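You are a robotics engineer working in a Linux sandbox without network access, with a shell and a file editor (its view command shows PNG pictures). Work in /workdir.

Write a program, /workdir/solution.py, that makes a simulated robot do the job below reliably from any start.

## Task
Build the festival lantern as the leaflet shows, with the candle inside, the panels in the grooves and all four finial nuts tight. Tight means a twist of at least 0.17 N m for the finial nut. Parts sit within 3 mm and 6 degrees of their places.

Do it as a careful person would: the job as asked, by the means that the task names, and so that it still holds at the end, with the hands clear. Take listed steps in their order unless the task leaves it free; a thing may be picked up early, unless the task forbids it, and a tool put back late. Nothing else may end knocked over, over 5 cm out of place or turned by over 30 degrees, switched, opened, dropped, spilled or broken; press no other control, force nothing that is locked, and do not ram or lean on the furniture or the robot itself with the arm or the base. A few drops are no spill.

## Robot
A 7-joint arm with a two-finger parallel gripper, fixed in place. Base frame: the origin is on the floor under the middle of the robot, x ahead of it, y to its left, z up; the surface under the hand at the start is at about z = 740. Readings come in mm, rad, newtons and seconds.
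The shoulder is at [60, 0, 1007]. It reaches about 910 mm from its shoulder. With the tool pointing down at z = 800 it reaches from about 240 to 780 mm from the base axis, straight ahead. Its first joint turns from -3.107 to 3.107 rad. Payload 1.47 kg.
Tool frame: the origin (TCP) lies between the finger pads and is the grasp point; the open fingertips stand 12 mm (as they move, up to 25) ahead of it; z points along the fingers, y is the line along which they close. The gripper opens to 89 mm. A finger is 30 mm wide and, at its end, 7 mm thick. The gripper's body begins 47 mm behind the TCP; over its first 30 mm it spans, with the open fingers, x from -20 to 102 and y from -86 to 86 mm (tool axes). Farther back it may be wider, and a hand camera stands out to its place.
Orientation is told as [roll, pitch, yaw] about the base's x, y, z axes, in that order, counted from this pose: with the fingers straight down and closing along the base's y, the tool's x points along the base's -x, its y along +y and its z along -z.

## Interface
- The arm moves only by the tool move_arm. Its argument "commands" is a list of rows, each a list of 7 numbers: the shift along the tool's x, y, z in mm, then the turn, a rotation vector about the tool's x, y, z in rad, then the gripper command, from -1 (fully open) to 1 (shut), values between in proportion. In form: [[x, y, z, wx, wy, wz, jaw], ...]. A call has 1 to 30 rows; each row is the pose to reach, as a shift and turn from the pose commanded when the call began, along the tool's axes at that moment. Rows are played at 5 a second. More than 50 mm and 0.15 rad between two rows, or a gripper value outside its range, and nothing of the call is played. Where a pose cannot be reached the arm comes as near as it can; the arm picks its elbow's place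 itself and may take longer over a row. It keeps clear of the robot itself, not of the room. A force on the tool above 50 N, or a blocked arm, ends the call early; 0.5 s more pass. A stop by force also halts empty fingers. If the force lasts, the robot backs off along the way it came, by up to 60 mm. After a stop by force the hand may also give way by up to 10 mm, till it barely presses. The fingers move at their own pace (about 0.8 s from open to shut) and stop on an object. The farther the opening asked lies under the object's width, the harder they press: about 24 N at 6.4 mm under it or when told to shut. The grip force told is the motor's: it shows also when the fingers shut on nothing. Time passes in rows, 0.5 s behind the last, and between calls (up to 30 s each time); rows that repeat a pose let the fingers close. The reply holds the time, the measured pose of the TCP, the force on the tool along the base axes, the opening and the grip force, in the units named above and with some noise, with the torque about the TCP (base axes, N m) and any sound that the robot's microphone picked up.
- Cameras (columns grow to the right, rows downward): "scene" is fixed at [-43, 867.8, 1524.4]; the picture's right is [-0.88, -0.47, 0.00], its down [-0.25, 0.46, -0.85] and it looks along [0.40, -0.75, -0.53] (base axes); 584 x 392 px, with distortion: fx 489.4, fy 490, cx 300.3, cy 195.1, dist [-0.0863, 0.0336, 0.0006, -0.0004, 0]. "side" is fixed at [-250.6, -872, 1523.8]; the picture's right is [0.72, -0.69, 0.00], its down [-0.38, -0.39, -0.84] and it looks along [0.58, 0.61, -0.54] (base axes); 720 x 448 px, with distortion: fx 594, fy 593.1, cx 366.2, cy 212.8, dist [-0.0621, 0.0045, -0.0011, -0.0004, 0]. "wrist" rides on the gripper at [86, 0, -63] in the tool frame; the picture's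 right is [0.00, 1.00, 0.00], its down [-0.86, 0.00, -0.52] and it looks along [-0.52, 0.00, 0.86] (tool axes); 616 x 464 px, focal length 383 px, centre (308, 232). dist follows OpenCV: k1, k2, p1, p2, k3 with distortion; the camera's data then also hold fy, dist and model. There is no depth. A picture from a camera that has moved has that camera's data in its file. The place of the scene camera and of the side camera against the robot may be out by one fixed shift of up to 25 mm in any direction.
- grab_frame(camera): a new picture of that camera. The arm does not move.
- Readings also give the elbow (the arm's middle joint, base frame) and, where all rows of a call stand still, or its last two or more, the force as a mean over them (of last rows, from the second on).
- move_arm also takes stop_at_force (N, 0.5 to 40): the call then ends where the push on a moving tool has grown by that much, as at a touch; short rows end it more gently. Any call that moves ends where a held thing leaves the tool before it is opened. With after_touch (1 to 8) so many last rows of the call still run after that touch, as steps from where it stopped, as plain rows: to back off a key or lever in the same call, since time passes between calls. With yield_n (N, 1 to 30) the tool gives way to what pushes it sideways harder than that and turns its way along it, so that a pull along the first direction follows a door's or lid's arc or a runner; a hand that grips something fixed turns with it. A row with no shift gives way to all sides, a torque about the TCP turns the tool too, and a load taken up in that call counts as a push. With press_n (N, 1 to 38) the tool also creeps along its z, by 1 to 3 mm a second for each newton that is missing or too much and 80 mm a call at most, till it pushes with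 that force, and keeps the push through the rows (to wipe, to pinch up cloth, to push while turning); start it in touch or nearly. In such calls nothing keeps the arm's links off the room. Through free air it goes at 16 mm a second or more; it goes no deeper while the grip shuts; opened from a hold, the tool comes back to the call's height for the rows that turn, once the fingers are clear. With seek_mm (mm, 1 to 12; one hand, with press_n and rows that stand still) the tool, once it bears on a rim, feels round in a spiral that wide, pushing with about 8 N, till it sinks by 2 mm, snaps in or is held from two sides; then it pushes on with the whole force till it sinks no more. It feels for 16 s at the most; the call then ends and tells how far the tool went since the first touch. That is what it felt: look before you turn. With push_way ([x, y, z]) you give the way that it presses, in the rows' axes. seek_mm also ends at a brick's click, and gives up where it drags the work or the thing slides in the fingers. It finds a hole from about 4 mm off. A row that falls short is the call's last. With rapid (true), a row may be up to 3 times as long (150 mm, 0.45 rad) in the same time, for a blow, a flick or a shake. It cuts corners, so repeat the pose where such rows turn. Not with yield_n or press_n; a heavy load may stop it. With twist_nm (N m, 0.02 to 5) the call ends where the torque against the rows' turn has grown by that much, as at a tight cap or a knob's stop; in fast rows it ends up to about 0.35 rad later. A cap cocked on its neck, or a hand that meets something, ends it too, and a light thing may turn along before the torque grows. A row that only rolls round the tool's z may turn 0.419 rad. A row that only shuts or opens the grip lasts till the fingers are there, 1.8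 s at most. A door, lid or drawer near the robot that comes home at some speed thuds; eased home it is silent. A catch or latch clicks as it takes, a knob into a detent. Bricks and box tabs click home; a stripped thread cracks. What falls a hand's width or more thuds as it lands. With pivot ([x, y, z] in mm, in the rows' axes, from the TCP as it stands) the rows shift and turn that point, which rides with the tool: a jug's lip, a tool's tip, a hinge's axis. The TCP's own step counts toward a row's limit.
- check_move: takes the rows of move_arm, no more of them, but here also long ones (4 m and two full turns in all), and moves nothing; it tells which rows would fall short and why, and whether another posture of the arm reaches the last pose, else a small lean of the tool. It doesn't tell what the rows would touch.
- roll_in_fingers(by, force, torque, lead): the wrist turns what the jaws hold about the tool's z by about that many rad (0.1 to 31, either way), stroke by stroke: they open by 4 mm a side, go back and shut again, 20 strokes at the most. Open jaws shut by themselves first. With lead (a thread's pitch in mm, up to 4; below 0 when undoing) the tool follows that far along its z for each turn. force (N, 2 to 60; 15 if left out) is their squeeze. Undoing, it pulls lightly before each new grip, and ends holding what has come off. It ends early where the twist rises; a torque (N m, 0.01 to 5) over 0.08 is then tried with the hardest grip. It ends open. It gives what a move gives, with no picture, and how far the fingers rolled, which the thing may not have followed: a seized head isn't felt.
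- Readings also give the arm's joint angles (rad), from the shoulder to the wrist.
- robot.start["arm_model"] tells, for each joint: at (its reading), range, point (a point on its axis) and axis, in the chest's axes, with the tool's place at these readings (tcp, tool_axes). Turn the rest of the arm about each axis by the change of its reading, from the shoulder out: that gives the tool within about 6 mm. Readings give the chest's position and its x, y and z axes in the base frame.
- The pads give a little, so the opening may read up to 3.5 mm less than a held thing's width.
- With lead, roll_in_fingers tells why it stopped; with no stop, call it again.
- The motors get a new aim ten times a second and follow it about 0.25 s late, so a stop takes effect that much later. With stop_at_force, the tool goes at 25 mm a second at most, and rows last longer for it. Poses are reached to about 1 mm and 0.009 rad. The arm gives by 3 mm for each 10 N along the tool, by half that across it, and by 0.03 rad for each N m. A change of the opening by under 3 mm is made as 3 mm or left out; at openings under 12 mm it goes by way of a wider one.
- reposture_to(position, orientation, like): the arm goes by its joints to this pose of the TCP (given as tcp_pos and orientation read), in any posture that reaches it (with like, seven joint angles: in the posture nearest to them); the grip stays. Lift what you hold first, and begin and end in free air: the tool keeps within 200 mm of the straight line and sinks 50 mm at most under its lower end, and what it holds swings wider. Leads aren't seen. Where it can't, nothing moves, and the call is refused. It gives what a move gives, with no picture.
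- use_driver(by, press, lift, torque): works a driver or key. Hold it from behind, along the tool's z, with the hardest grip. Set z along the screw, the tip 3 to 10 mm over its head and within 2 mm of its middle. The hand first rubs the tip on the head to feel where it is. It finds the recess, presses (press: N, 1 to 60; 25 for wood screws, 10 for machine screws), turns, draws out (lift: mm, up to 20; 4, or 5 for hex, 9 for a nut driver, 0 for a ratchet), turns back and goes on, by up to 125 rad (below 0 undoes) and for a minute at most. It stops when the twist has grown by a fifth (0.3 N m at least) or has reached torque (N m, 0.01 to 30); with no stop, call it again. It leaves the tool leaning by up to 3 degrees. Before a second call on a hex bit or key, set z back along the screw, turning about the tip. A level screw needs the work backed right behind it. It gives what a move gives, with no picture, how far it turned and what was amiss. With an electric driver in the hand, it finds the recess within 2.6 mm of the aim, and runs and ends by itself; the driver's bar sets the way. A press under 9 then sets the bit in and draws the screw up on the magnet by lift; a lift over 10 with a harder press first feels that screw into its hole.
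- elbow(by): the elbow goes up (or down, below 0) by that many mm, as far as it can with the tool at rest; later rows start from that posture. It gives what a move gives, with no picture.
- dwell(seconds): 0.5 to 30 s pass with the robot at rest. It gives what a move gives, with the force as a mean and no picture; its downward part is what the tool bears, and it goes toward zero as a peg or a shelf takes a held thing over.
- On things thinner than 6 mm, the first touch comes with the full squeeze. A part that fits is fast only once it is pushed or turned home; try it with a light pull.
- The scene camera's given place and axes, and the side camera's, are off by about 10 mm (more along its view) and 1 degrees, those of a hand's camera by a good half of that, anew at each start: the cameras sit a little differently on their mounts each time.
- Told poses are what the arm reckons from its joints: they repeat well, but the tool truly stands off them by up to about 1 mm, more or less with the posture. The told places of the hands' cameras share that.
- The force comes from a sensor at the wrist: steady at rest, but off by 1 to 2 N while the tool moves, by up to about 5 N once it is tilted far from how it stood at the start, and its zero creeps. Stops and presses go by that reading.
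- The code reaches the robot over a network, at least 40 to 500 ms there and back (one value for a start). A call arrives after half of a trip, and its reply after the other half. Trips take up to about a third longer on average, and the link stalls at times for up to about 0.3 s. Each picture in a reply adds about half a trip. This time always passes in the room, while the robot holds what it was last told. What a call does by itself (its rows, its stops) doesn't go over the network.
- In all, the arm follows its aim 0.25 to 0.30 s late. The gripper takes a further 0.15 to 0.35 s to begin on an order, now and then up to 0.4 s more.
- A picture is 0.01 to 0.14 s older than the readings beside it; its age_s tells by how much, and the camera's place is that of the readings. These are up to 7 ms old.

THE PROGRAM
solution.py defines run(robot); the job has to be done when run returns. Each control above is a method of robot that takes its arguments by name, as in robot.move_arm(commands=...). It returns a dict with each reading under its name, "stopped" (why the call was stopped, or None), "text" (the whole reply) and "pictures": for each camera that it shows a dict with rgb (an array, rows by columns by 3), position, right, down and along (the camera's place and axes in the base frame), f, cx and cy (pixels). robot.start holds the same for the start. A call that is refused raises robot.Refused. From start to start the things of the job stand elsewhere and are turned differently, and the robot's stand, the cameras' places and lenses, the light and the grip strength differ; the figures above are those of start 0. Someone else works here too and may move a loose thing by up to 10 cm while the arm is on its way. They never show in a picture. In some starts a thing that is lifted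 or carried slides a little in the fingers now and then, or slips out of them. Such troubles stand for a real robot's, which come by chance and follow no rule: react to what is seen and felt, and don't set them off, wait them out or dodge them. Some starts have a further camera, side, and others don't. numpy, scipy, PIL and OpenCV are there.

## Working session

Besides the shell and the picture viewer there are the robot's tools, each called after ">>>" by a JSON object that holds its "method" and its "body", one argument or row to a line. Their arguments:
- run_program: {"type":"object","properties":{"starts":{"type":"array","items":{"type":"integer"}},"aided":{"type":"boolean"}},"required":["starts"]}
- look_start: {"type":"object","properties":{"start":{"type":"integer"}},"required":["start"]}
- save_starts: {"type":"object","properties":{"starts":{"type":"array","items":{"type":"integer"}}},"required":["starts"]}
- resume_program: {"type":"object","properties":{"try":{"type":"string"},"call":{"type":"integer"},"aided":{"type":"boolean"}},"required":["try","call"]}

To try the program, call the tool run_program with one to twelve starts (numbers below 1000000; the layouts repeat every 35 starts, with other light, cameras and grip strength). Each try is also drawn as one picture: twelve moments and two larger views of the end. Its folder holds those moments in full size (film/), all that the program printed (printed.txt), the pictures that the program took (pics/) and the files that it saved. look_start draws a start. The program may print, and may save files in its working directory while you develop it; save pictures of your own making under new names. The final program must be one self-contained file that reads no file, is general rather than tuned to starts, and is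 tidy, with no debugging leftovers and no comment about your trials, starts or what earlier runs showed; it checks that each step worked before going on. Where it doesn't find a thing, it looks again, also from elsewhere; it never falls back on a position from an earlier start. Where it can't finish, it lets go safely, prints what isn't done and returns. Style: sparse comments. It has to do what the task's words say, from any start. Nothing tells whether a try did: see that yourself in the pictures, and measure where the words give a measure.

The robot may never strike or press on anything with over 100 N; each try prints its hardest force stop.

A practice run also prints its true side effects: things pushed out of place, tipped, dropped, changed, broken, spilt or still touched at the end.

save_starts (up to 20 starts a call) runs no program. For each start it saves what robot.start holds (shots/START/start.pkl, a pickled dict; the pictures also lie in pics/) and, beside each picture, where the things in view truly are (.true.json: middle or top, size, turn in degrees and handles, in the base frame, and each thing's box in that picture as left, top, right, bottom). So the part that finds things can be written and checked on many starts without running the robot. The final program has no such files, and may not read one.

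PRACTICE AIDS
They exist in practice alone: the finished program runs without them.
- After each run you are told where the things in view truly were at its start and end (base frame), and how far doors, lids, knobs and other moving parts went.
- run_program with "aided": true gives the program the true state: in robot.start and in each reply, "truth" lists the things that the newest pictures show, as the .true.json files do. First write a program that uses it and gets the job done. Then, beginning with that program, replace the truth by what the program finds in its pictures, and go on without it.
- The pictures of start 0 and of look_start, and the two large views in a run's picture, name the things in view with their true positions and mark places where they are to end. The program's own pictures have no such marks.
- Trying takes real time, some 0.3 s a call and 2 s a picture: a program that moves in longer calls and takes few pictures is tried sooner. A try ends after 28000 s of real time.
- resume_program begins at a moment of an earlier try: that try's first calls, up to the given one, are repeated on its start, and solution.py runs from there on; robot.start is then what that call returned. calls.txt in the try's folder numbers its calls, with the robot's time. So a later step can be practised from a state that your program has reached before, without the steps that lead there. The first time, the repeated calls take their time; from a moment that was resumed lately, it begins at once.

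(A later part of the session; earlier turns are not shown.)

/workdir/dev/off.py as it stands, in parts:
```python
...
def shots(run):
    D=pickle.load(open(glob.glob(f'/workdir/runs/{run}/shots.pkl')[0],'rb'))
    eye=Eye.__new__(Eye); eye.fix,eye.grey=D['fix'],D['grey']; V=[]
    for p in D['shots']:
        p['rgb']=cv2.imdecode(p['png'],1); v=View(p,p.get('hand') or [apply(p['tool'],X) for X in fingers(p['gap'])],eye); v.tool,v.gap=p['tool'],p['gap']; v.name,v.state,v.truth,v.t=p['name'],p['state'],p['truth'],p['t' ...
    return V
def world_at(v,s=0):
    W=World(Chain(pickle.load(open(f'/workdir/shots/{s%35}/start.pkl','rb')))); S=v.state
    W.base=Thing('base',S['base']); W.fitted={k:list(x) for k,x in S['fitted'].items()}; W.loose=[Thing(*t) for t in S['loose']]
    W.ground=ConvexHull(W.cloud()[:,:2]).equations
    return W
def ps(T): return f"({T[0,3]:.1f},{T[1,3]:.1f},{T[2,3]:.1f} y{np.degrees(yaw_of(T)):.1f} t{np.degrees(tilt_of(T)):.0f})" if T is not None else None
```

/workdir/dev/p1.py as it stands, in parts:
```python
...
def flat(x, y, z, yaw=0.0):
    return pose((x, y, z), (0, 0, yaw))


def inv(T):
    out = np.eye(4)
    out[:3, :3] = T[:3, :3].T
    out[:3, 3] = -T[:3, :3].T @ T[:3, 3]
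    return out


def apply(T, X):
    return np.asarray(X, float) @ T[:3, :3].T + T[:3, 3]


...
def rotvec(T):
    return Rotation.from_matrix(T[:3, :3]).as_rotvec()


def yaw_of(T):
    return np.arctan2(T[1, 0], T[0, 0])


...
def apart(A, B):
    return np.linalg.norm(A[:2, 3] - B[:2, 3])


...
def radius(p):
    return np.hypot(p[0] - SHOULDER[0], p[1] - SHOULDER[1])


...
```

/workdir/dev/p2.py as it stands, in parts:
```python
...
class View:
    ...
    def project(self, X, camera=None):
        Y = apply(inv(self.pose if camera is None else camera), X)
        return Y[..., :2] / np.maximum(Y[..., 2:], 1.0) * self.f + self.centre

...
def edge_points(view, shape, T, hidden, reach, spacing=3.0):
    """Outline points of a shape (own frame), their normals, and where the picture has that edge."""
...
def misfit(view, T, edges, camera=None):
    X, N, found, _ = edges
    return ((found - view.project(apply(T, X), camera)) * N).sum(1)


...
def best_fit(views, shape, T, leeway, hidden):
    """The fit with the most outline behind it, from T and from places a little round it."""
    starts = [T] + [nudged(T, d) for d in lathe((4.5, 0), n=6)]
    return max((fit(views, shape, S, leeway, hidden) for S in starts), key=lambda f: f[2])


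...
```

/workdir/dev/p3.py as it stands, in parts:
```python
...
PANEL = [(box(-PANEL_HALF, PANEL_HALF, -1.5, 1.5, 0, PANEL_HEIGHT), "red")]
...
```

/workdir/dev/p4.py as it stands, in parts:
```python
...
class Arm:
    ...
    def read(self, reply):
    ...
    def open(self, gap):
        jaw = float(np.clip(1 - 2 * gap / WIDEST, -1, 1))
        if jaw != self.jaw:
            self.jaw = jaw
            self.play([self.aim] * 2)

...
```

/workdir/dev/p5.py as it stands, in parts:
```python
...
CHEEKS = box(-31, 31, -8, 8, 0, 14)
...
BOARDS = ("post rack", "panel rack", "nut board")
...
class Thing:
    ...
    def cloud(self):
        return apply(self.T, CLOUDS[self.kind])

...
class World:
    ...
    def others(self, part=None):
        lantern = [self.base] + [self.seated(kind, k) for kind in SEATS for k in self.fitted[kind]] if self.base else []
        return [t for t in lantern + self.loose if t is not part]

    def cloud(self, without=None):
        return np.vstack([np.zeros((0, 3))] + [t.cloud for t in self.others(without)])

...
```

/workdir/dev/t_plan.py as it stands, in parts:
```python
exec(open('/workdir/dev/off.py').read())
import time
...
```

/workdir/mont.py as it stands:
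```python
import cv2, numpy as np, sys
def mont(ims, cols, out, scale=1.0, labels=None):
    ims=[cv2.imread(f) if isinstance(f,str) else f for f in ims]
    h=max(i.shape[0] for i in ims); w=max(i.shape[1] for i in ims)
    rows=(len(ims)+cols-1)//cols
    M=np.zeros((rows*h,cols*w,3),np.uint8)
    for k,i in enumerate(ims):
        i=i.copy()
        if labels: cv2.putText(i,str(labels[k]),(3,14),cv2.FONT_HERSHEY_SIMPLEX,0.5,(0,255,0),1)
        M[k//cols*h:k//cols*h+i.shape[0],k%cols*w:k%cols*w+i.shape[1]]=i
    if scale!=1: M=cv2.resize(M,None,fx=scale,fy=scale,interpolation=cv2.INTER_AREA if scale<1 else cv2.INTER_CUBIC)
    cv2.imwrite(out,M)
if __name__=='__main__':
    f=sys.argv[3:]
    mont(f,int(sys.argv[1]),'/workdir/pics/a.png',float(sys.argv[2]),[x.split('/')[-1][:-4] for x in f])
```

>>> {"method": "run_program", "body": {
  "starts": [0,6],
  "aided": true
}}

```text
start 0: the program ran to its end; ended at 96 s after 47 calls; force stops 0; side effects: lantern panel0 is still touched; picture: runs/019_start0/film.png
truly, at the start (base frame, mm): lantern base middle [532.0, -158.0, 810.0], turned -65.0 degrees; electric candle middle [382.0, -17.0, 774.0], turned -77.0 degrees; lantern roof middle [608.0, 44.0, 767.0], turned 6.0 degrees; grooved post middle [402.0, 249.0, 802.0], turned -53.0 degrees; grooved post middle [444.0, 193.0, 802.0], turned 37.0 degrees; grooved post middle [346.0, 207.0, 802.0], turned 127.0 degrees; grooved post middle [388.0, 151.0, 802.0], turned -143.0 degrees; lantern panel middle [416.0, -360.0, 799.0], turned -92.0 degrees; lantern panel middle [466.0, -362.0, 799.0], turned -92.0 degrees; lantern panel middle [516.0, -363.0, 799.0], turned -92.0 degrees; lantern panel middle [566.0, -365.0, 799.0],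 turned -92.0 degrees; finial nut middle [381.0, -240.0, 752.0], turned -67.0 degrees; finial nut middle [302.0, -323.0, 752.0], turned 16.0 degrees; finial nut middle [323.0, -380.0, 752.0], turned 130.0 degrees; finial nut middle [334.0, -259.0, 752.0], turned 106.0 degrees; panel holder middle [492.0, -363.0, 753.0], turned -92.0 degrees
truly, at the end (base frame, mm): lantern base middle [532.0, -158.0, 810.0], turned -65.0 degrees; electric candle middle [382.0, -17.0, 774.0], turned -77.0 degrees; lantern roof middle [608.0, 44.0, 767.0], turned 6.0 degrees; grooved post middle [402.0, 249.0, 802.0], turned -53.0 degrees; grooved post middle [444.0, 193.0, 802.0], turned 37.0 degrees; grooved post middle [346.0, 207.0, 802.0], turned 127.0 degrees; grooved post middle [388.0, 151.0, 802.0], turned -143.0 degrees; lantern panel middle [414.0, -360.0, 824.0], turned -90.0 degrees; lantern panel middle [466.0, -362.0, 799.0], turned -90.0 degrees; lantern panel middle [516.0, -362.0, 799.0], turned -90.0 degrees; lantern panel middle [566.0, -363.0, 799.0], turned -90.0 degrees; finial nut middle [381.0, -240.0, 752.0], turned -67.0 degrees; finial nut middle [302.0, -323.0, 752.0], turned 16.0 degrees; finial nut middle [323.0, -380.0, 752.0], turned 130.0 degrees; finial nut middle [334.0, -259.0, 752.0], turned 106.0 degrees; panel holder middle [490.0, -362.0, 753.0], turned -90.0 degrees
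pots[0]@J.grip.tool,130))
                                     ~~~~~~~~^^^^^^^^^^^^^^^^^^^^^^^^^^^^^^^^^^
  File "solution.py", line 1659, in g
    try: r=f(self,*a,**k)
           ~^^^^^^^^^^^^^
  File "solution.py", line 1298, in travel
    up, down = self.world.route(arm.aim, arm.q, T, (arm.gap, arm.gap if self.grip else gap), self.grip)
               ~~~~~~~~~~~~~~~~^^^^^^^^^^^^^^^^^^^^^^^^^^^^^^^^^^^^^^^^^^^^^^^^^^^^^^^^^^^^^^^^^^^^^^^^
  File "solution.py", line 1151, in route
    raise Setback("there is no clear way for the hand")
<run_path>.Setback: there is no clear way for the hand

start 6: the program ran to its end; ended at 82 s after 47 calls; force stops 0; side effects: lantern panel0 is still touched; picture: runs/019_start6/film.png
truly, at the start (base frame, mm): lantern base middle [381.0, 290.0, 810.0], turned 59.0 degrees; electric candle middle [299.0, 378.0, 774.0], turned -40.0 degrees; lantern roof middle [334.0, 569.0, 767.0], turned -113.0 degrees; grooved post middle [129.0, 572.0, 802.0], turned -59.0 degrees; grooved post middle [165.0, 512.0, 802.0], turned 31.0 degrees; grooved post middle [69.0, 536.0, 802.0], turned 121.0 degrees; grooved post middle [104.0, 476.0, 802.0], turned -149.0 degrees; lantern panel middle [428.0, 105.0, 799.0], turned -42.0 degrees; lantern panel middle [461.0, 142.0, 799.0], turned -42.0 degrees; lantern panel middle [495.0, 179.0, 799.0], turned -42.0 degrees; lantern panel middle [528.0, 216.0, 799.0], turned -42.0 degrees; finial nut middle [581.0, 60.0, 754.0], turned -96.0 degrees; finial nut middle [612.0, 387.0, 752.0], turned 49.0 degrees; finial nut middle [555.0, 424.0, 752.0], turned 137.0 degrees; finial nut middle [636.0, -1.0, 752.0], turned 89.0 degrees; post holder middle [117.0, 524.0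, 755.0], turned -59.0 degrees
truly, at the end (base frame, mm): lantern base middle [381.0, 290.0, 810.0], turned 59.0 degrees; electric candle middle [299.0, 378.0, 774.0], turned -40.0 degrees; lantern roof middle [334.0, 569.0, 767.0], turned -113.0 degrees; grooved post middle [129.0, 572.0, 802.0], turned -59.0 degrees; grooved post middle [165.0, 512.0, 802.0], turned 31.0 degrees; grooved post middle [69.0, 536.0, 802.0], turned 121.0 degrees; grooved post middle [104.0, 476.0, 802.0], turned -149.0 degrees; lantern panel middle [429.0, 105.0, 824.0], turned -40.0 degrees; lantern panel middle [462.0, 142.0, 799.0], turned -41.0 degrees; lantern panel middle [494.0, 179.0, 799.0], turned -41.0 degrees; lantern panel middle [528.0, 218.0, 799.0], turned -41.0 degrees; finial nut middle [581.0, 60.0, 754.0], turned -96.0 degrees; finial nut middle [612.0, 387.0, 752.0], turned 49.0 degrees; finial nut middle [555.0, 424.0, 752.0], turned 137.0 degrees; finial nut middle [636.0, -1.0, 752.0], turned 89.0 degrees; panel holder middle [478.0, 161.0, 753.0], turned -41.0 degrees
pots[0]@J.grip.tool,130))
                                     ~~~~~~~~^^^^^^^^^^^^^^^^^^^^^^^^^^^^^^^^^^
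  File "solution.py", line 1659, in g
    try: r=f(self,*a,**k)
           ~^^^^^^^^^^^^^
  File "solution.py", line 1298, in travel
    up, down = self.world.route(arm.aim, arm.q, T, (arm.gap, arm.gap if self.grip else gap), self.grip)
               ~~~~~~~~~~~~~~~~^^^^^^^^^^^^^^^^^^^^^^^^^^^^^^^^^^^^^^^^^^^^^^^^^^^^^^^^^^^^^^^^^^^^^^^^
  File "solution.py", line 1151, in route
    raise Setback("there is no clear way for the hand")
<run_path>.Setback: there is no clear way for the hand
```

```bash
cd /workdir && head -8 runs/019_start0/log.txt | cut -c1-250; head -8 runs/019_start6/log.txt | cut -c1-250; grep -h -E "examine.*panel|take panel" runs/014_start0/log.txt runs/015_start[36]/log.txt | cut -c1-200
```

```text
[62s c34] calibrated [2.2 1.2 5. ] [ 0.5 -0.6  0.2]
[62s c34] survey 11 base (531.8,-158.2,740.0 y25.1 t0) leaflet(722,-152) roof(608,42) post rack(395,201) nut board(479,-459) panel rack(491,-363) post(388,152) post(346,208) post(444,194) post(402,250) panel(566,-363) panel(516,-363) panel(466,-363) 
[78s c40] examine 13 panel (414.2,-360.8,752.0 y89.7 t0) [ 414.2 -360.8  799. ] TRUE [416.0, -360.0, 799.0] y-92.0 t1
[86s c44]   recheck 14 (416.4,-362.1,752.0 y88.4 t0) 2.6
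[96s c47] take panel (414.2,-360.8,831.5 y-90.3 t180) leave (511.4,-114.8,846.5 y25.1 t180) early 0 gap 2.8 grip 21.6
[96s c47] !! SETBACK in travel there is no clear way for the hand (413.9,-360.6,856.5 y-90.2 t180) gap 2.8
[96s c47] Traceback (most recent call last):
  File "solution.py", line 1775, in run
[51s c34] calibrated [ 0.5 10.4  4.2] [-0.2  0.7 -0.3]
[51s c34] survey 11 base (380.9,291.0,740.0 y58.6 t0) leaflet(546,544) roof(335,570) post rack(116,525) nut board(647,141) panel rack(479,162) post(105,477) post(68,536) post(164,514) post(127,573) panel(529,217) panel(496,180) panel(462,144) panel(4
[66s c40] examine 13 panel (428.7,105.3,752.0 y139.4 t0) [428.7 105.3 799. ] TRUE [428.0, 105.0, 799.0] y-42.0 t1
[73s c44]   recheck 14 (430.9,104.2,752.0 y138.6 t0) 2.5
[82s c47] take panel (428.7,105.3,831.5 y-40.6 t180) leave (339.9,316.1,846.5 y58.6 t180) early 0 gap 2.9 grip 24.0
[82s c47] !! SETBACK in travel there is no clear way for the hand (429.1,105.3,856.3 y-40.6 t180) gap 2.9
[82s c47] Traceback (most recent call last):
  File "solution.py", line 1775, in run
[303s] examine 33 panel (434.5,-299.6,752.0 y95.9 t1)
[316s] take panel (433.8,-299.0,846.0 y-84.1 t180) gap 2.9 grip 24.7
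[348s] examine 37 panel (483.7,-295.0,752.0 y95.4 t1)
[362s] take panel (482.0,-295.3,846.0 y-84.6 t180) gap 2.9 grip 24.7
[403s] examine 41 panel (532.3,-290.4,752.0 y95.5 t2)
[416s] take panel (529.3,-291.2,845.9 y-84.5 t180) gap 2.9 grip 25.0
[311s] examine 33 panel (428.3,105.0,752.0 y138.8 t1)
[325s] take panel (427.6,105.2,846.0 y-41.2 t180) gap 3.2 grip 24.2
[357s] examine 37 panel (461.3,142.1,752.0 y138.7 t1)
[371s] take panel (460.8,140.9,846.0 y-41.3 t180) gap 2.9 grip 24.8
[404s] examine 41 panel (493.4,178.2,752.0 y138.6 t2)
[417s] take panel (491.9,176.6,846.0 y-41.4 t180) gap 2.9 grip 24.6
[455s] examine 45 panel (525.2,214.2,752.0 y139.1 t1)
[469s] take panel (525.9,215.0,846.0 y-40.9 t180) gap 2.9 grip 25.4
```

```bash
cd /workdir && python3 - <<'E'
s=open('dev/off.py').read()
s=s.replace("    W.ground=ConvexHull(W.cloud()[:,:2]).equations\n    return W","    W.ground=S['ground'] if S.get('ground') is not None else ConvexHull(W.cloud()[:,:2]).equations\n    return W")
open('dev/off.py','w').write(s)
E
cat > /tmp/a.py <<'E'
exec(open('/workdir/dev/off.py').read())
ims=[]
for run,s in (('019_start0',0),('019_start6',6)):
    V=shots(run); W=world_at(V[11],s)
    part=min((t for t in W.loose if t.kind=='panel'),key=lambda t:radius(t.middle))
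    near = [t for t in W.others(part) if apart(t.T, part.T) < 180 and t.kind not in BOARDS + ("leaflet",)]
    hidden=[X for t in near for X in t.bodies]+[apply(part.T,CHEEKS)]
    T,sh,n=best_fit(V[11:13],PANEL,part.T,(30,30,0,.01,.01,.1),hidden); print(ps(part.T),ps(T),sh,n,np.degrees(rotvec(inv(flat(0,0,0,yaw_of(T)))@T)))
    for vs in (V[11:12],V[12:13],V[13:14],V[11:14]):
        U,sh,n=best_fit(vs,PANEL,T,(30,30,0,.01,.01,.1),hidden); print('   ',ps(U),round(sh,2),n,np.degrees(rotvec(inv(flat(0,0,0,yaw_of(U)))@U)))
    for v in V[11:14]:
        X,N,F,Wt=edge_points(v,PANEL,T,hidden,2.5); uv=v.project(apply(T,X)); e=misfit(v,T,(X,N,F,Wt)); im=v.rgb[...,::-1].copy()
        for u,w,r in zip(uv,Wt,e): cv2.circle(im,tuple(u.round().astype(int)),1,(0,255,0) if w>.3 and abs(r)<1.2 else (255,0,255),-1)
        ims.append(im)
mont(ims,3,'/workdir/pics/a.png',1.0)
E
python3 /tmp/a.py
```

```text
(416.0,-362.6,752.0 y89.7 t0) (414.2,-360.8,752.0 y89.7 t1) 0.7185929648241206 143 [ 1.01  1.04 -0.01]
    (413.3,-359.4,752.0 y88.9 t2) 0.79 60 [ 1.25  1.04 -0.01]
    (415.7,-360.4,752.0 y88.6 t1) 0.82 101 [ 0.34  0.77 -0.  ]
    (414.0,-359.5,752.0 y88.4 t1) 0.82 74 [ 0.7   1.05 -0.01]
    (416.0,-360.0,752.0 y88.8 t1) 0.7 207 [-0.46 -0.22 -0.  ]
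(428.5,106.5,752.0 y137.7 t0) (428.7,105.3,752.0 y139.4 t1) 0.7079207920792079 143 [-0.25  0.58  0.  ]
    (431.5,104.0,752.0 y138.7 t1) 0.83 62 [-1.2   0.6   0.01]
    (428.7,105.0,752.0 y138.8 t1) 0.83 100 [ 0.    0.66 -0.  ]
    (431.4,103.9,752.0 y138.5 t1) 0.79 71 [-1.14  0.61  0.01]
    (428.4,105.2,752.0 y140.0 t1) 0.62 181 [ 0.    0.76 -0.  ]
```

View /workdir/pics/a.png

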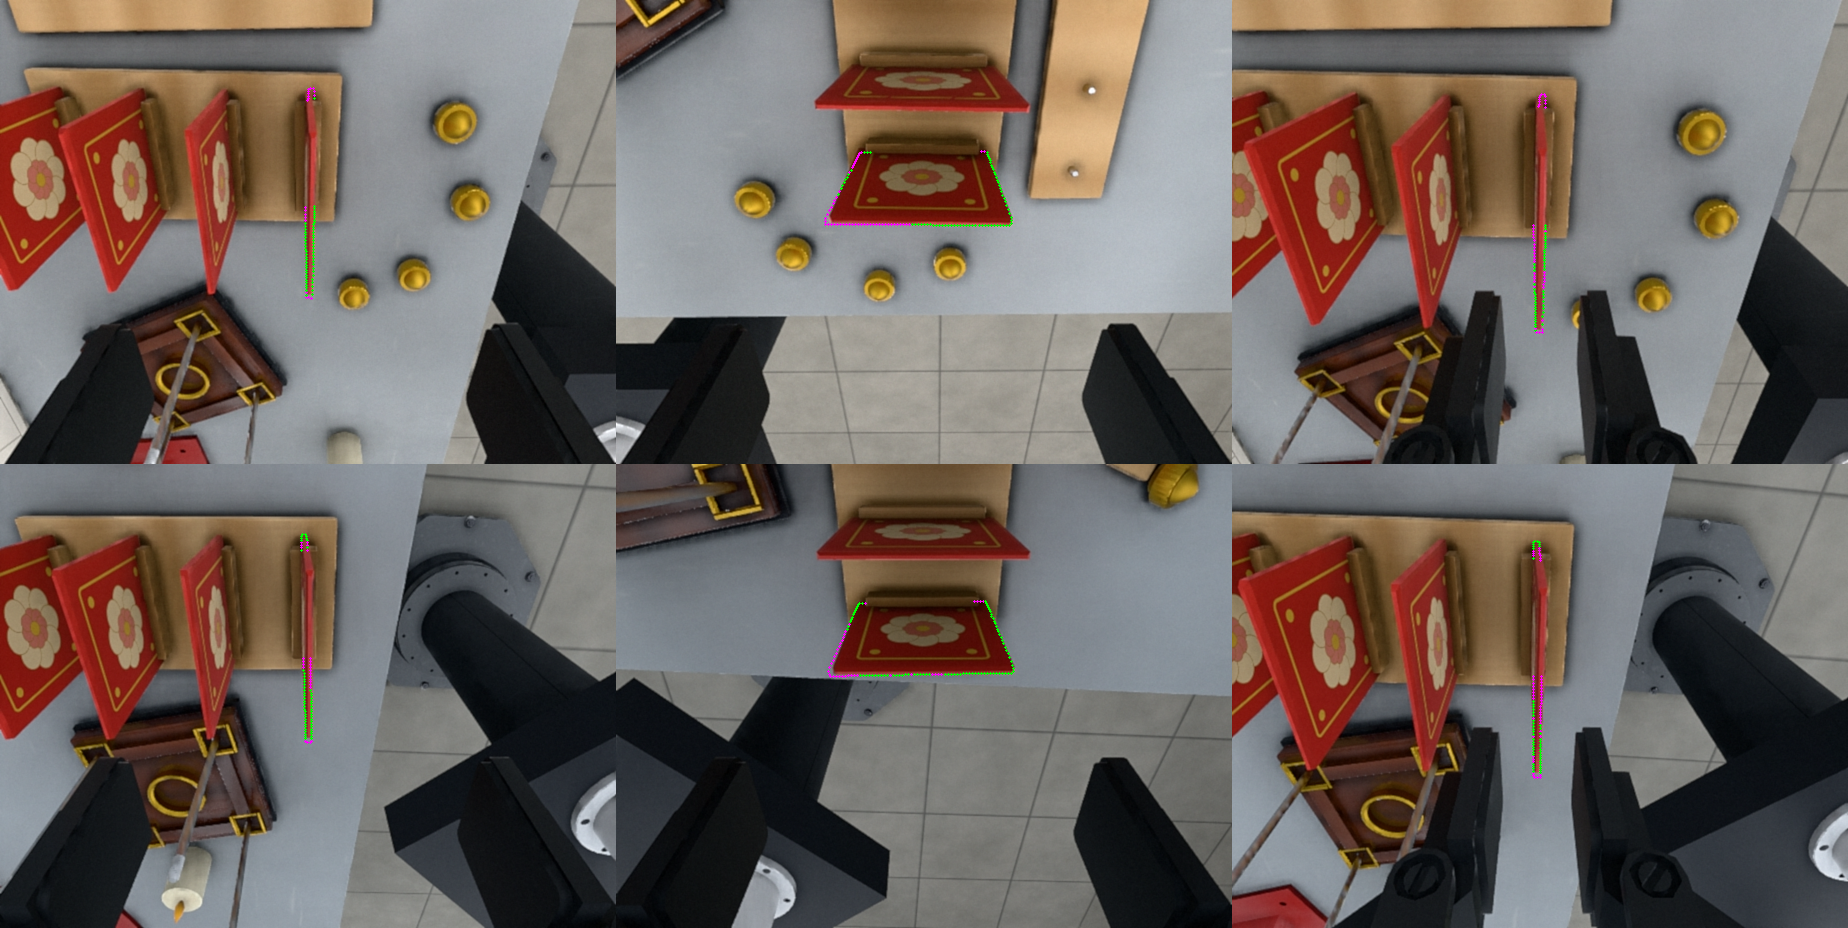

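```bash
cd /workdir; ls; ls dev; cat dev/build.py; cat dev/off.py
```

```text
dev
mont.py
pics
runs
shots
solution.py
start0
t.py
t_info.py
__pycache__
all.pkl
build.py
c6.npy
cal.pkl
dbg.py
few.py
lib0.py
off.py
old
p1.py
p2.py
p3.py
p4.py
p5.py
p6.py
state0.pkl
t_meas.py
t_nut.py
t_nut2.py
t_plan.py
t_stock.py
vis0.py
x1.py
x2.py
x3.py
x4.py
x5.py
x6.py
x7.py
x8.py
xc.py
import sys,os
parts=[f'/workdir/dev/{p}.py' for p in ('p1','p2','p3','p4','p5','p6') if os.path.exists(f'/workdir/dev/{p}.py')]
s=''.join(open(p).read() for p in parts)
for extra in sys.argv[1:]: s+='\n\n'+open(f'/workdir/dev/{extra}.py').read()
open('/workdir/solution.py','w').write(s); compile(s,'solution.py','exec')
import sys, pickle, json, os
sys.path.insert(0,'/workdir'); sys.path.insert(0,'/workdir/dev')
from mont import mont
for _p in ('p1','p2','p3','p4','p5','p6'):
    if os.path.exists(f'/workdir/dev/{_p}.py'): exec(compile(open(f'/workdir/dev/{_p}.py').read(),f'/workdir/dev/{_p}.py','exec'))
np.set_printoptions(precision=2,suppress=True,linewidth=170)
DS=(1,2,3,4,6,8,13,19,23,25,33,34)
def load(s,run='007'):
    S=pickle.load(open(f'/workdir/runs/{run}_start{s}/shots.pkl','rb'))
    eye=Eye([p['rgb'] for p in S[:7]]); V=[]
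    for p in S:
        T=np.eye(4); T[:3,:3]=p['R']; T[:3,3]=p['tcp']
        v=View(p,[apply(T,X) for X in fingers(p.get('gap',88.8))],eye); v.tool=T; v.name=p['name']; V.append(v)
    return eye,V
def truth(s,name):
    out=[]
    for x in json.load(open(f'/workdir/shots/{s%35}/pics/000_scene.true.json'))['things']:
        if x['name']==name: out.append(flat(x['centre'][0],x['centre'][1],x['foot_top_z'][0],np.radians(x['yaw'])))
    return out
def overlay(v,shape,T,hidden=(),scale=3,reach=2.5,pad=15,im=None):
    X,N,F,W=edge_points(v,shape,T,hidden,reach)
    uv=v.project(apply(T,X)); allp=v.project(apply(T,np.vstack([c for c,m in shape if m])))
    x0,y0=np.maximum(allp.min(0)-pad,0).astype(int); x1,y1=np.minimum(allp.max(0)+pad,[v.w,v.h]).astype(int)
    im=cv2.resize((v.rgb if im is None else im)[y0:y1,x0:x1,::-1],None,fx=scale,fy=scale,interpolation=cv2.INTER_CUBIC)
    e=misfit(v,T,(X,N,F,W))
    for u,w,r in zip(uv,W,e):
        cv2.circle(im,tuple(((u-[x0,y0]+.5)*scale*16-8).astype(int)),12,(0,255,0) if w>0.3 and abs(r)<1.2 else (255,0,255),-1,cv2.LINE_AA,4)
    return im
CAL=pickle.load(open('/workdir/dev/cal.pkl','rb')); ALL=pickle.load(open('/workdir/dev/all.pkl','rb'))
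def tru(s,name):
    out=[]
    for x in ALL[s%35]:
        T=flat(x['centre'][0],x['centre'][1],x['foot_top_z'][0],np.radians(x['yaw']))
        if x['name']==name and all(apart(T,o)>6 for o in out): out.append(T)
    return out
import glob
def shots(run):
    D=pickle.load(open(glob.glob(f'/workdir/runs/{run}/shots.pkl')[0],'rb'))
    eye=Eye.__new__(Eye); eye.fix,eye.grey=D['fix'],D['grey']; V=[]
    for p in D['shots']:
        p['rgb']=cv2.imdecode(p['png'],1); v=View(p,p.get('hand') or [apply(p['tool'],X) for X in fingers(p['gap'])],eye); v.tool,v.gap=p['tool'],p['gap']; v.name,v.state,v.truth,v.t=p['name'],p['state'],p['truth'],p['t']; V.append(v)
    return V
def world_at(v,s=0):
    W=World(Chain(pickle.load(open(f'/workdir/shots/{s%35}/start.pkl','rb')))); S=v.state
    W.base=Thing('base',S['base']); W.fitted={k:list(x) for k,x in S['fitted'].items()}; W.loose=[Thing(*t) for t in S['loose']]
    W.ground=S['ground'] if S.get('ground') is not None else ConvexHull(W.cloud()[:,:2]).equations
    return W
def ps(T): return f"({T[0,3]:.1f},{T[1,3]:.1f},{T[2,3]:.1f} y{np.degrees(yaw_of(T)):.1f} t{np.degrees(tilt_of(T)):.0f})" if T is not None else None
```

```bash
cd /workdir; cat dev/p1.py dev/p2.py
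```

```text
"""Builds the festival lantern: candle, four posts, four panels, roof, four finial nuts.

Lengths are in mm, angles in rad, poses are 4 x 4 matrices. Parts are found with the hand's
camera by fitting their outlines; each is seated by feel and then checked.
"""
import itertools
from dataclasses import dataclass

import cv2
import numpy as np
from scipy.spatial import ConvexHull
from scipy.spatial.transform import Rotation

TABLE = 740.0
SHOULDER = np.array([60.0, 0.0, 1007.0])
UP = np.array([0.0, 0.0, 1.0])
QUARTER = np.pi / 2


# ---------------------------------------------------------------- geometry

def pose(p=(0, 0, 0), w=(0, 0, 0)):
    T = np.eye(4)
    T[:3, :3] = cv2.Rodrigues(np.array(w, float))[0]
    T[:3, 3] = p
    return T


def flat(x, y, z, yaw=0.0):
    return pose((x, y, z), (0, 0, yaw))


def inv(T):
    out = np.eye(4)
    out[:3, :3] = T[:3, :3].T
    out[:3, 3] = -T[:3, :3].T @ T[:3, 3]
    return out


def apply(T, X):
    return np.asarray(X, float) @ T[:3, :3].T + T[:3, 3]


def nudged(T, shift=(0, 0, 0), turn=(0, 0, 0)):
    """T shifted, and turned about its own origin, both along the outer frame's axes."""
    out = pose(T[:3, 3] + shift, turn)
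    out[:3, :3] = out[:3, :3] @ T[:3, :3]
    return out


def rotvec(T):
    return Rotation.from_matrix(T[:3, :3]).as_rotvec()


def yaw_of(T):
    return np.arctan2(T[1, 0], T[0, 0])


def tilt_of(T):
    return np.arccos(np.clip(T[2, 2], -1, 1))


def wrap(a, period=2 * np.pi):
    return (a + period / 2) % period - period / 2


def apart(A, B):
    return np.linalg.norm(A[:2, 3] - B[:2, 3])


def azimuth(p):
    return np.arctan2(p[1] - SHOULDER[1], p[0] - SHOULDER[0])


def radius(p):
    return np.hypot(p[0] - SHOULDER[0], p[1] - SHOULDER[1])


def downward(p, heading):
    """Tool pose with the fingers straight down and the camera side toward `heading`."""
    return flat(*p, heading) @ np.diag([1.0, -1, -1, 1])


def lifted(T, height):
    return nudged(T, (0, 0, height))


def backed(T, distance):
    """The tool pose T drawn back upward, square to the line along which the fingers close."""
    way = UP - T[2, 1] * T[:3, 1]
    return nudged(T, distance * way / np.linalg.norm(way))


def leaned(T, angle):
    """T turned so that its fingers point farther away from the robot."""
    az = azimuth(T[:3, 3])
    return nudged(T, turn=angle * np.array([np.sin(az), -np.cos(az), 0]))


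def box(x0, x1, y0, y1, z0, z1):
    return np.array(list(itertools.product((x0, x1), (y0, y1), (z0, z1))), float)


def lathe(*rings, at=(0, 0), n=24):
    """Corners of a round body; each ring is (radius, height)."""
    a = np.arange(n) * 2 * np.pi / n
    return np.vstack([np.c_[at[0] + r * np.cos(a), at[1] + r * np.sin(a), np.full(n, z)] for r, z in rings])


def surface(bodies, step):
    """Points all over the faces of convex bodies."""
    points = []
    for corners in bodies:
        for a, b, c in corners[ConvexHull(corners).simplices]:
            n = int(max(np.linalg.norm(d) for d in (b - a, c - a, c - b)) / step) + 1
            u, v = np.nonzero(np.add.outer(np.arange(n + 1), np.arange(n + 1)) <= n)
            points.append(a + np.outer(u / n, b - a) + np.outer(v / n, c - a))
    points = np.vstack([*bodies, *points])
    return points[np.unique((points / step).round(), axis=0, return_index=True)[1]]


# ---------------------------------------------------------------- pictures

class Eye:
    """The hand's camera: the correction of its told pose, and the table's colour as it shows it."""

    def __init__(self, pictures):
        self.fix = np.eye(4)
        greys = sorted((c for c in map(table_colour, pictures) if c is not None), key=lambda c: c[0] / c[2])
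        self.grey = np.median(greys[:3], 0)


def table_colour(rgb):
    px = rgb[:320:4, ::4].reshape(-1, 3).astype(float)
    top = px.max(1)
    plain = px[(top - px.min(1) < 0.28 * top) & (top > 80)]
    if len(plain) < 200:
        return None
    cool = plain[:, 2] / plain[:, 0]
    return np.median(plain[cool >= np.median(cool)], 0)


class View:
    """A picture, with the bodies of the fingers and of what they hold."""

    def __init__(self, pic, hand, eye):
        self.eye, self.hand = eye, hand
        self.f, self.centre = pic["f"], np.array([pic["cx"], pic["cy"]]) - 0.5
        axes = np.array([pic["right"], pic["down"], pic["along"]]).T
        self.told = pose(pic["position"], Rotation.from_matrix(axes).as_rotvec())
        here = table_colour(pic["rgb"])
        gain = 1.0 if here is None else np.clip(here.mean() / eye.grey.mean(), 0.75, 1.3)
        self.rgb = pic["rgb"]
        self.white = (eye.grey * gain).astype(np.float32)
        self.h, self.w = self.rgb.shape[:2]
        self.maps = {}

    @property
    def pose(self):
        return self.told @ self.eye.fix

    def project(self, X, camera=None):
        Y = apply(inv(self.pose if camera is None else camera), X)
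        return Y[..., :2] / np.maximum(Y[..., 2:], 1.0) * self.f + self.centre

    def rays(self, uv):
        d = (np.asarray(uv, float) - self.centre) / self.f
        return np.concatenate([d, np.ones_like(d[..., :1])], -1) @ self.pose[:3, :3].T

    def on_level(self, uv, z):
        d, o = self.rays(uv), self.pose[:3, 3]
        return o + d * (z - o[2]) / np.minimum(d[..., 2:], -1e-3)

    def map(self, name):
        """How much each pixel looks like a material: about 1 on it, 0 on the table."""
        if name not in self.maps:
            r, g, b = cv2.split(cv2.GaussianBlur(self.rgb.astype(np.float32), (0, 0), 0.6) / self.white)
            light = (r + g + b) / 3
            if name == "brass":
                m = 1.6 * (g - b) / (g + b + 0.2)
            elif name == "trim":
                m = 1.3 * (g - b)
            elif name == "red":
                m = 2.2 * (r - g) / (r + g + 0.2)
            elif name == "scarlet":
                m = np.clip((r - g - 0.3) / 0.2, 0, 1)
            elif name == "brown":
                m = np.clip((0.8 - g) / 0.3, 0, 1) * np.clip(12 * (r - b) / (r + b + 0.1), 0, 1) * (1 - self.map("scarlet"))
            elif name == "ivory":
                m = np.clip(np.minimum.reduce([self.map("brass") / 0.05, (0.32 - self.map("brass")) / 0.08, (g - 0.5) / 0.2]), 0, 1)
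            elif name == "cream":
                m = np.minimum(10 * (g - b) / (g + b + 0.2), 1) + np.clip(light - 1.1, 0, 0.5)
            elif name == "wood":
                m = np.clip(np.minimum(self.map("brass") / 0.25, (0.7 - self.map("brass")) / 0.2), 0, 1)
                m *= np.clip((0.7 - self.map("red")) / 0.25, 0, 1)
            elif name == "board":
                m = np.where((g < 0.6) & (self.map("red") > 0.3), np.float32(np.nan), self.map("wood"))
            elif name == "nut":
                m = np.clip((self.map("brass") - 0.45) / 0.3, 0, 1) * np.clip((g - 0.2) / 0.2, 0, 1)
            elif name == "wax":
                m = np.clip((light - 1.05) / 0.2, 0, 1) * np.clip(self.map("brass") / 0.08, 0, 1)
            elif name == "paper":
                m = np.clip((light - 1.02) / 0.12, 0, 1) * np.clip((0.3 - self.map("brass")) / 0.1, 0, 1)
            elif name == "print":
                m = np.maximum(self.map("paper"), 2 * self.map("red"))
            elif name == "gold":
                m = (r + g) / 2
            elif name == "shade":
                m = np.log(self.map("gold") + 0.15)
            elif name == "dark":
                m = 1.4 * (1 - g)
            elif name == "hole":
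                m = 2 * (1 - r)
            else:
                m = light
            self.maps[name] = m
        return self.maps[name]

    def sample(self, image, uv, border=np.nan):
        uv = uv.astype(np.float32)
        return cv2.remap(image, uv[..., 0], uv[..., 1], cv2.INTER_LINEAR,
                         borderMode=cv2.BORDER_CONSTANT, borderValue=(border,) * 3)

    def levels(self, material, X, hidden=()):
        """A material's level, from 0 to 1, at rows of points; nan where they are out of sight."""
        return self.sample(np.where(self.covered(hidden) > 0, np.float32(np.nan), np.clip(self.map(material), 0, 1)), self.project(X))

    def paint(self, polygons, grow=0):
        mask = np.zeros((self.h, self.w), np.uint8)
        for uv in polygons:
            hull = cv2.convexHull(np.clip(uv * 16, -2e5, 2e5).round().astype(np.int32))
            cv2.fillConvexPoly(mask, hull, 1, shift=4)
        return cv2.dilate(mask, np.ones((2 * grow + 1,) * 2, np.uint8)) if grow else mask

    def covered(self, bodies):
        """Pixels that the hand or the given bodies cover."""
        eye = self.pose
        ahead = [X for X in bodies if ((X - eye[:3, 3]) @ eye[:3, 2]).min() > 10]
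        return self.paint(map(self.project, self.hand), 4) | self.paint(map(self.project, ahead), 2)


def fingertip(gap):
    return np.interp(gap, [0, 4, 13, 24, 36, 44, 55, 66.7, 78, 88.8],
                     [24.2, 24.6, 24.9, 25.0, 24.3, 23.5, 21.7, 19.2, 16.0, 12.0])


def fingers(gap):
    y, z = gap / 2, fingertip(gap)
    one = np.vstack([box(-15, 15, y, y + 7, z, z), box(-17, 17, y, y + 24, z - 60, z - 60)])
    return [one, one * [1, -1, 1]]


def edge_points(view, shape, T, hidden, reach, spacing=3.0):
    """Outline points of a shape (own frame), their normals, and where the picture has that edge."""
    uvs = [view.project(apply(T, corners)) for corners, _ in shape]
    covered = view.covered(hidden)
    steps = np.arange(-reach - 1.5, reach + 1.51, 0.5)
    out = []
    for material in sorted({m for _, m in shape if m}):
        X, N = [], []
        for (corners, m), uv in zip(shape, uvs):
            if m != material or np.abs(uv).max() > 5000:
                continue
            ring = cv2.convexHull(uv.astype(np.float32), returnPoints=False)[:, 0]
            ring = np.r_[ring, ring[0]]
            d = np.diff(uv[ring], axis=0)
            along = np.r_[0, np.cumsum(np.linalg.norm(d, axis=1) + 1e-9)]
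            n = max(3, int(along[-1] / spacing))
            s = (np.arange(n) + 0.5) * along[-1] / n
            k = np.searchsorted(along, s) - 1
            length = (along[k + 1] - along[k])[:, None]
            t = (s - along[k])[:, None] / length
            X.append(corners[ring[k]] * (1 - t) + corners[ring[k + 1]] * t)
            N.append(d[k, ::-1] * [1, -1] / length)
        if not X:
            continue
        X, N = np.vstack(X), np.vstack(N)
        uv = view.project(apply(T, X))
        solid = view.paint([u for (_, m), u in zip(shape, uvs) if m == material])
        other = view.paint([u for (_, m), u in zip(shape, uvs) if not m], 1)
        free = view.sample(solid, (uv + 2 * N)[None], 1)[0] == 0
        free &= view.sample(covered | other, uv[None], 1)[0] == 0
        if not free.any():
            continue
        X, N, uv = X[free], N[free], uv[free]
        line = uv[:, None] + steps[:, None] * N[:, None]
        side = N[:, None, ::-1] * [1, -1]
        profile = sum(view.sample(view.map(material), line + k * side) for k in (-1, 0, 1)) / 3
        seen = np.isfinite(profile).all(1)
        X, N, uv, profile = X[seen], N[seen], uv[seen], profile[seen]
        drop, at = profile[:, :-4] - profile[:, 4:], steps[2:-2]
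        k = 1 + np.argmax((drop * (1 - 0.4 * (at / reach) ** 2))[:, 1:-1], 1)
        a, b, c = (drop[np.arange(len(k)), k + j] for j in (-1, 0, 1))
        offset = at[k] + 0.25 * np.clip((c - a) / np.maximum(2 * b - a - c, 1e-6), -2, 2)
        weight = np.clip((b - 0.06) / 0.14, 0, 1) * (b >= np.maximum(a, c) - 0.01)
        out.append((X, N, uv + offset[:, None] * N, weight))
    if not out:
        return np.zeros((0, 3)), np.zeros((0, 2)), np.zeros((0, 2)), np.zeros(0)
    return tuple(np.concatenate(part) for part in zip(*out))


def misfit(view, T, edges, camera=None):
    X, N, found, _ = edges
    return ((found - view.project(apply(T, X), camera)) * N).sum(1)


ON_TABLE = (30, 30, 0, 0, 0, 0.3)
ROUND = (30, 30, 0, 0, 0, 0)
ANYHOW = (3, 3, 3, 0.05, 0.05, 0.05)


def fit(views, shape, T, leeway=ON_TABLE, hidden=(), reaches=(8, 4, 2.5)):
    """Moves a shape onto the pictures' edges. Gives its pose, the share of outline that fits, and its count."""
    leeway = np.array(leeway, float)
    free = leeway > 0
    x = np.zeros(free.sum() + 1)

    def placed(x):
        d = np.zeros(6)
        d[free] = x[:-1] * leeway[free]
        return nudged(T, d[:3], d[3:])

    for reach in reaches:
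        edges = [edge_points(v, shape, placed(x), hidden, reach) for v in views]
        weight = np.concatenate([e[3] for e in edges])
        if weight.sum() < 8:
            return T, 0.0, 0

        def errors(x):
            P = placed(x)
            return np.concatenate([misfit(v, P, e) for v, e in zip(views, edges)]) - x[-1]

        x = robust_solve(errors, x, weight, np.r_[np.ones(len(x) - 1), 4.0], reach / 4)
    good = (np.abs(errors(x)) < 1.2) & (weight > 0.3)
    return placed(x), good.mean(), int(good.sum())


def best_fit(views, shape, T, leeway, hidden):
    """The fit with the most outline behind it, from T and from places a little round it."""
    starts = [T] + [nudged(T, d) for d in lathe((4.5, 0), n=6)]
    return max((fit(views, shape, S, leeway, hidden) for S in starts), key=lambda f: f[2])


def robust_solve(errors, x, weight, prior, scale):
    """Least squares that discounts errors beyond `scale`, with a pull of each unknown toward zero."""
    for _ in range(2):
        e = errors(x)
        J = np.stack([(errors(x + step) - e) / 1e-4 for step in np.eye(len(x)) * 1e-4], 1)
        dx = np.zeros(len(x))
        for widen in (4, 2, 1, 1, 1, 1):
            w = weight / (1 + ((e + J @ dx) / (scale * widen)) ** 2)
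            dx = -np.linalg.solve(J.T @ (J * w[:, None]) + np.diag(prior ** 2), J.T @ (w * e) + prior ** 2 * x)
        x = x + dx
    return x
```

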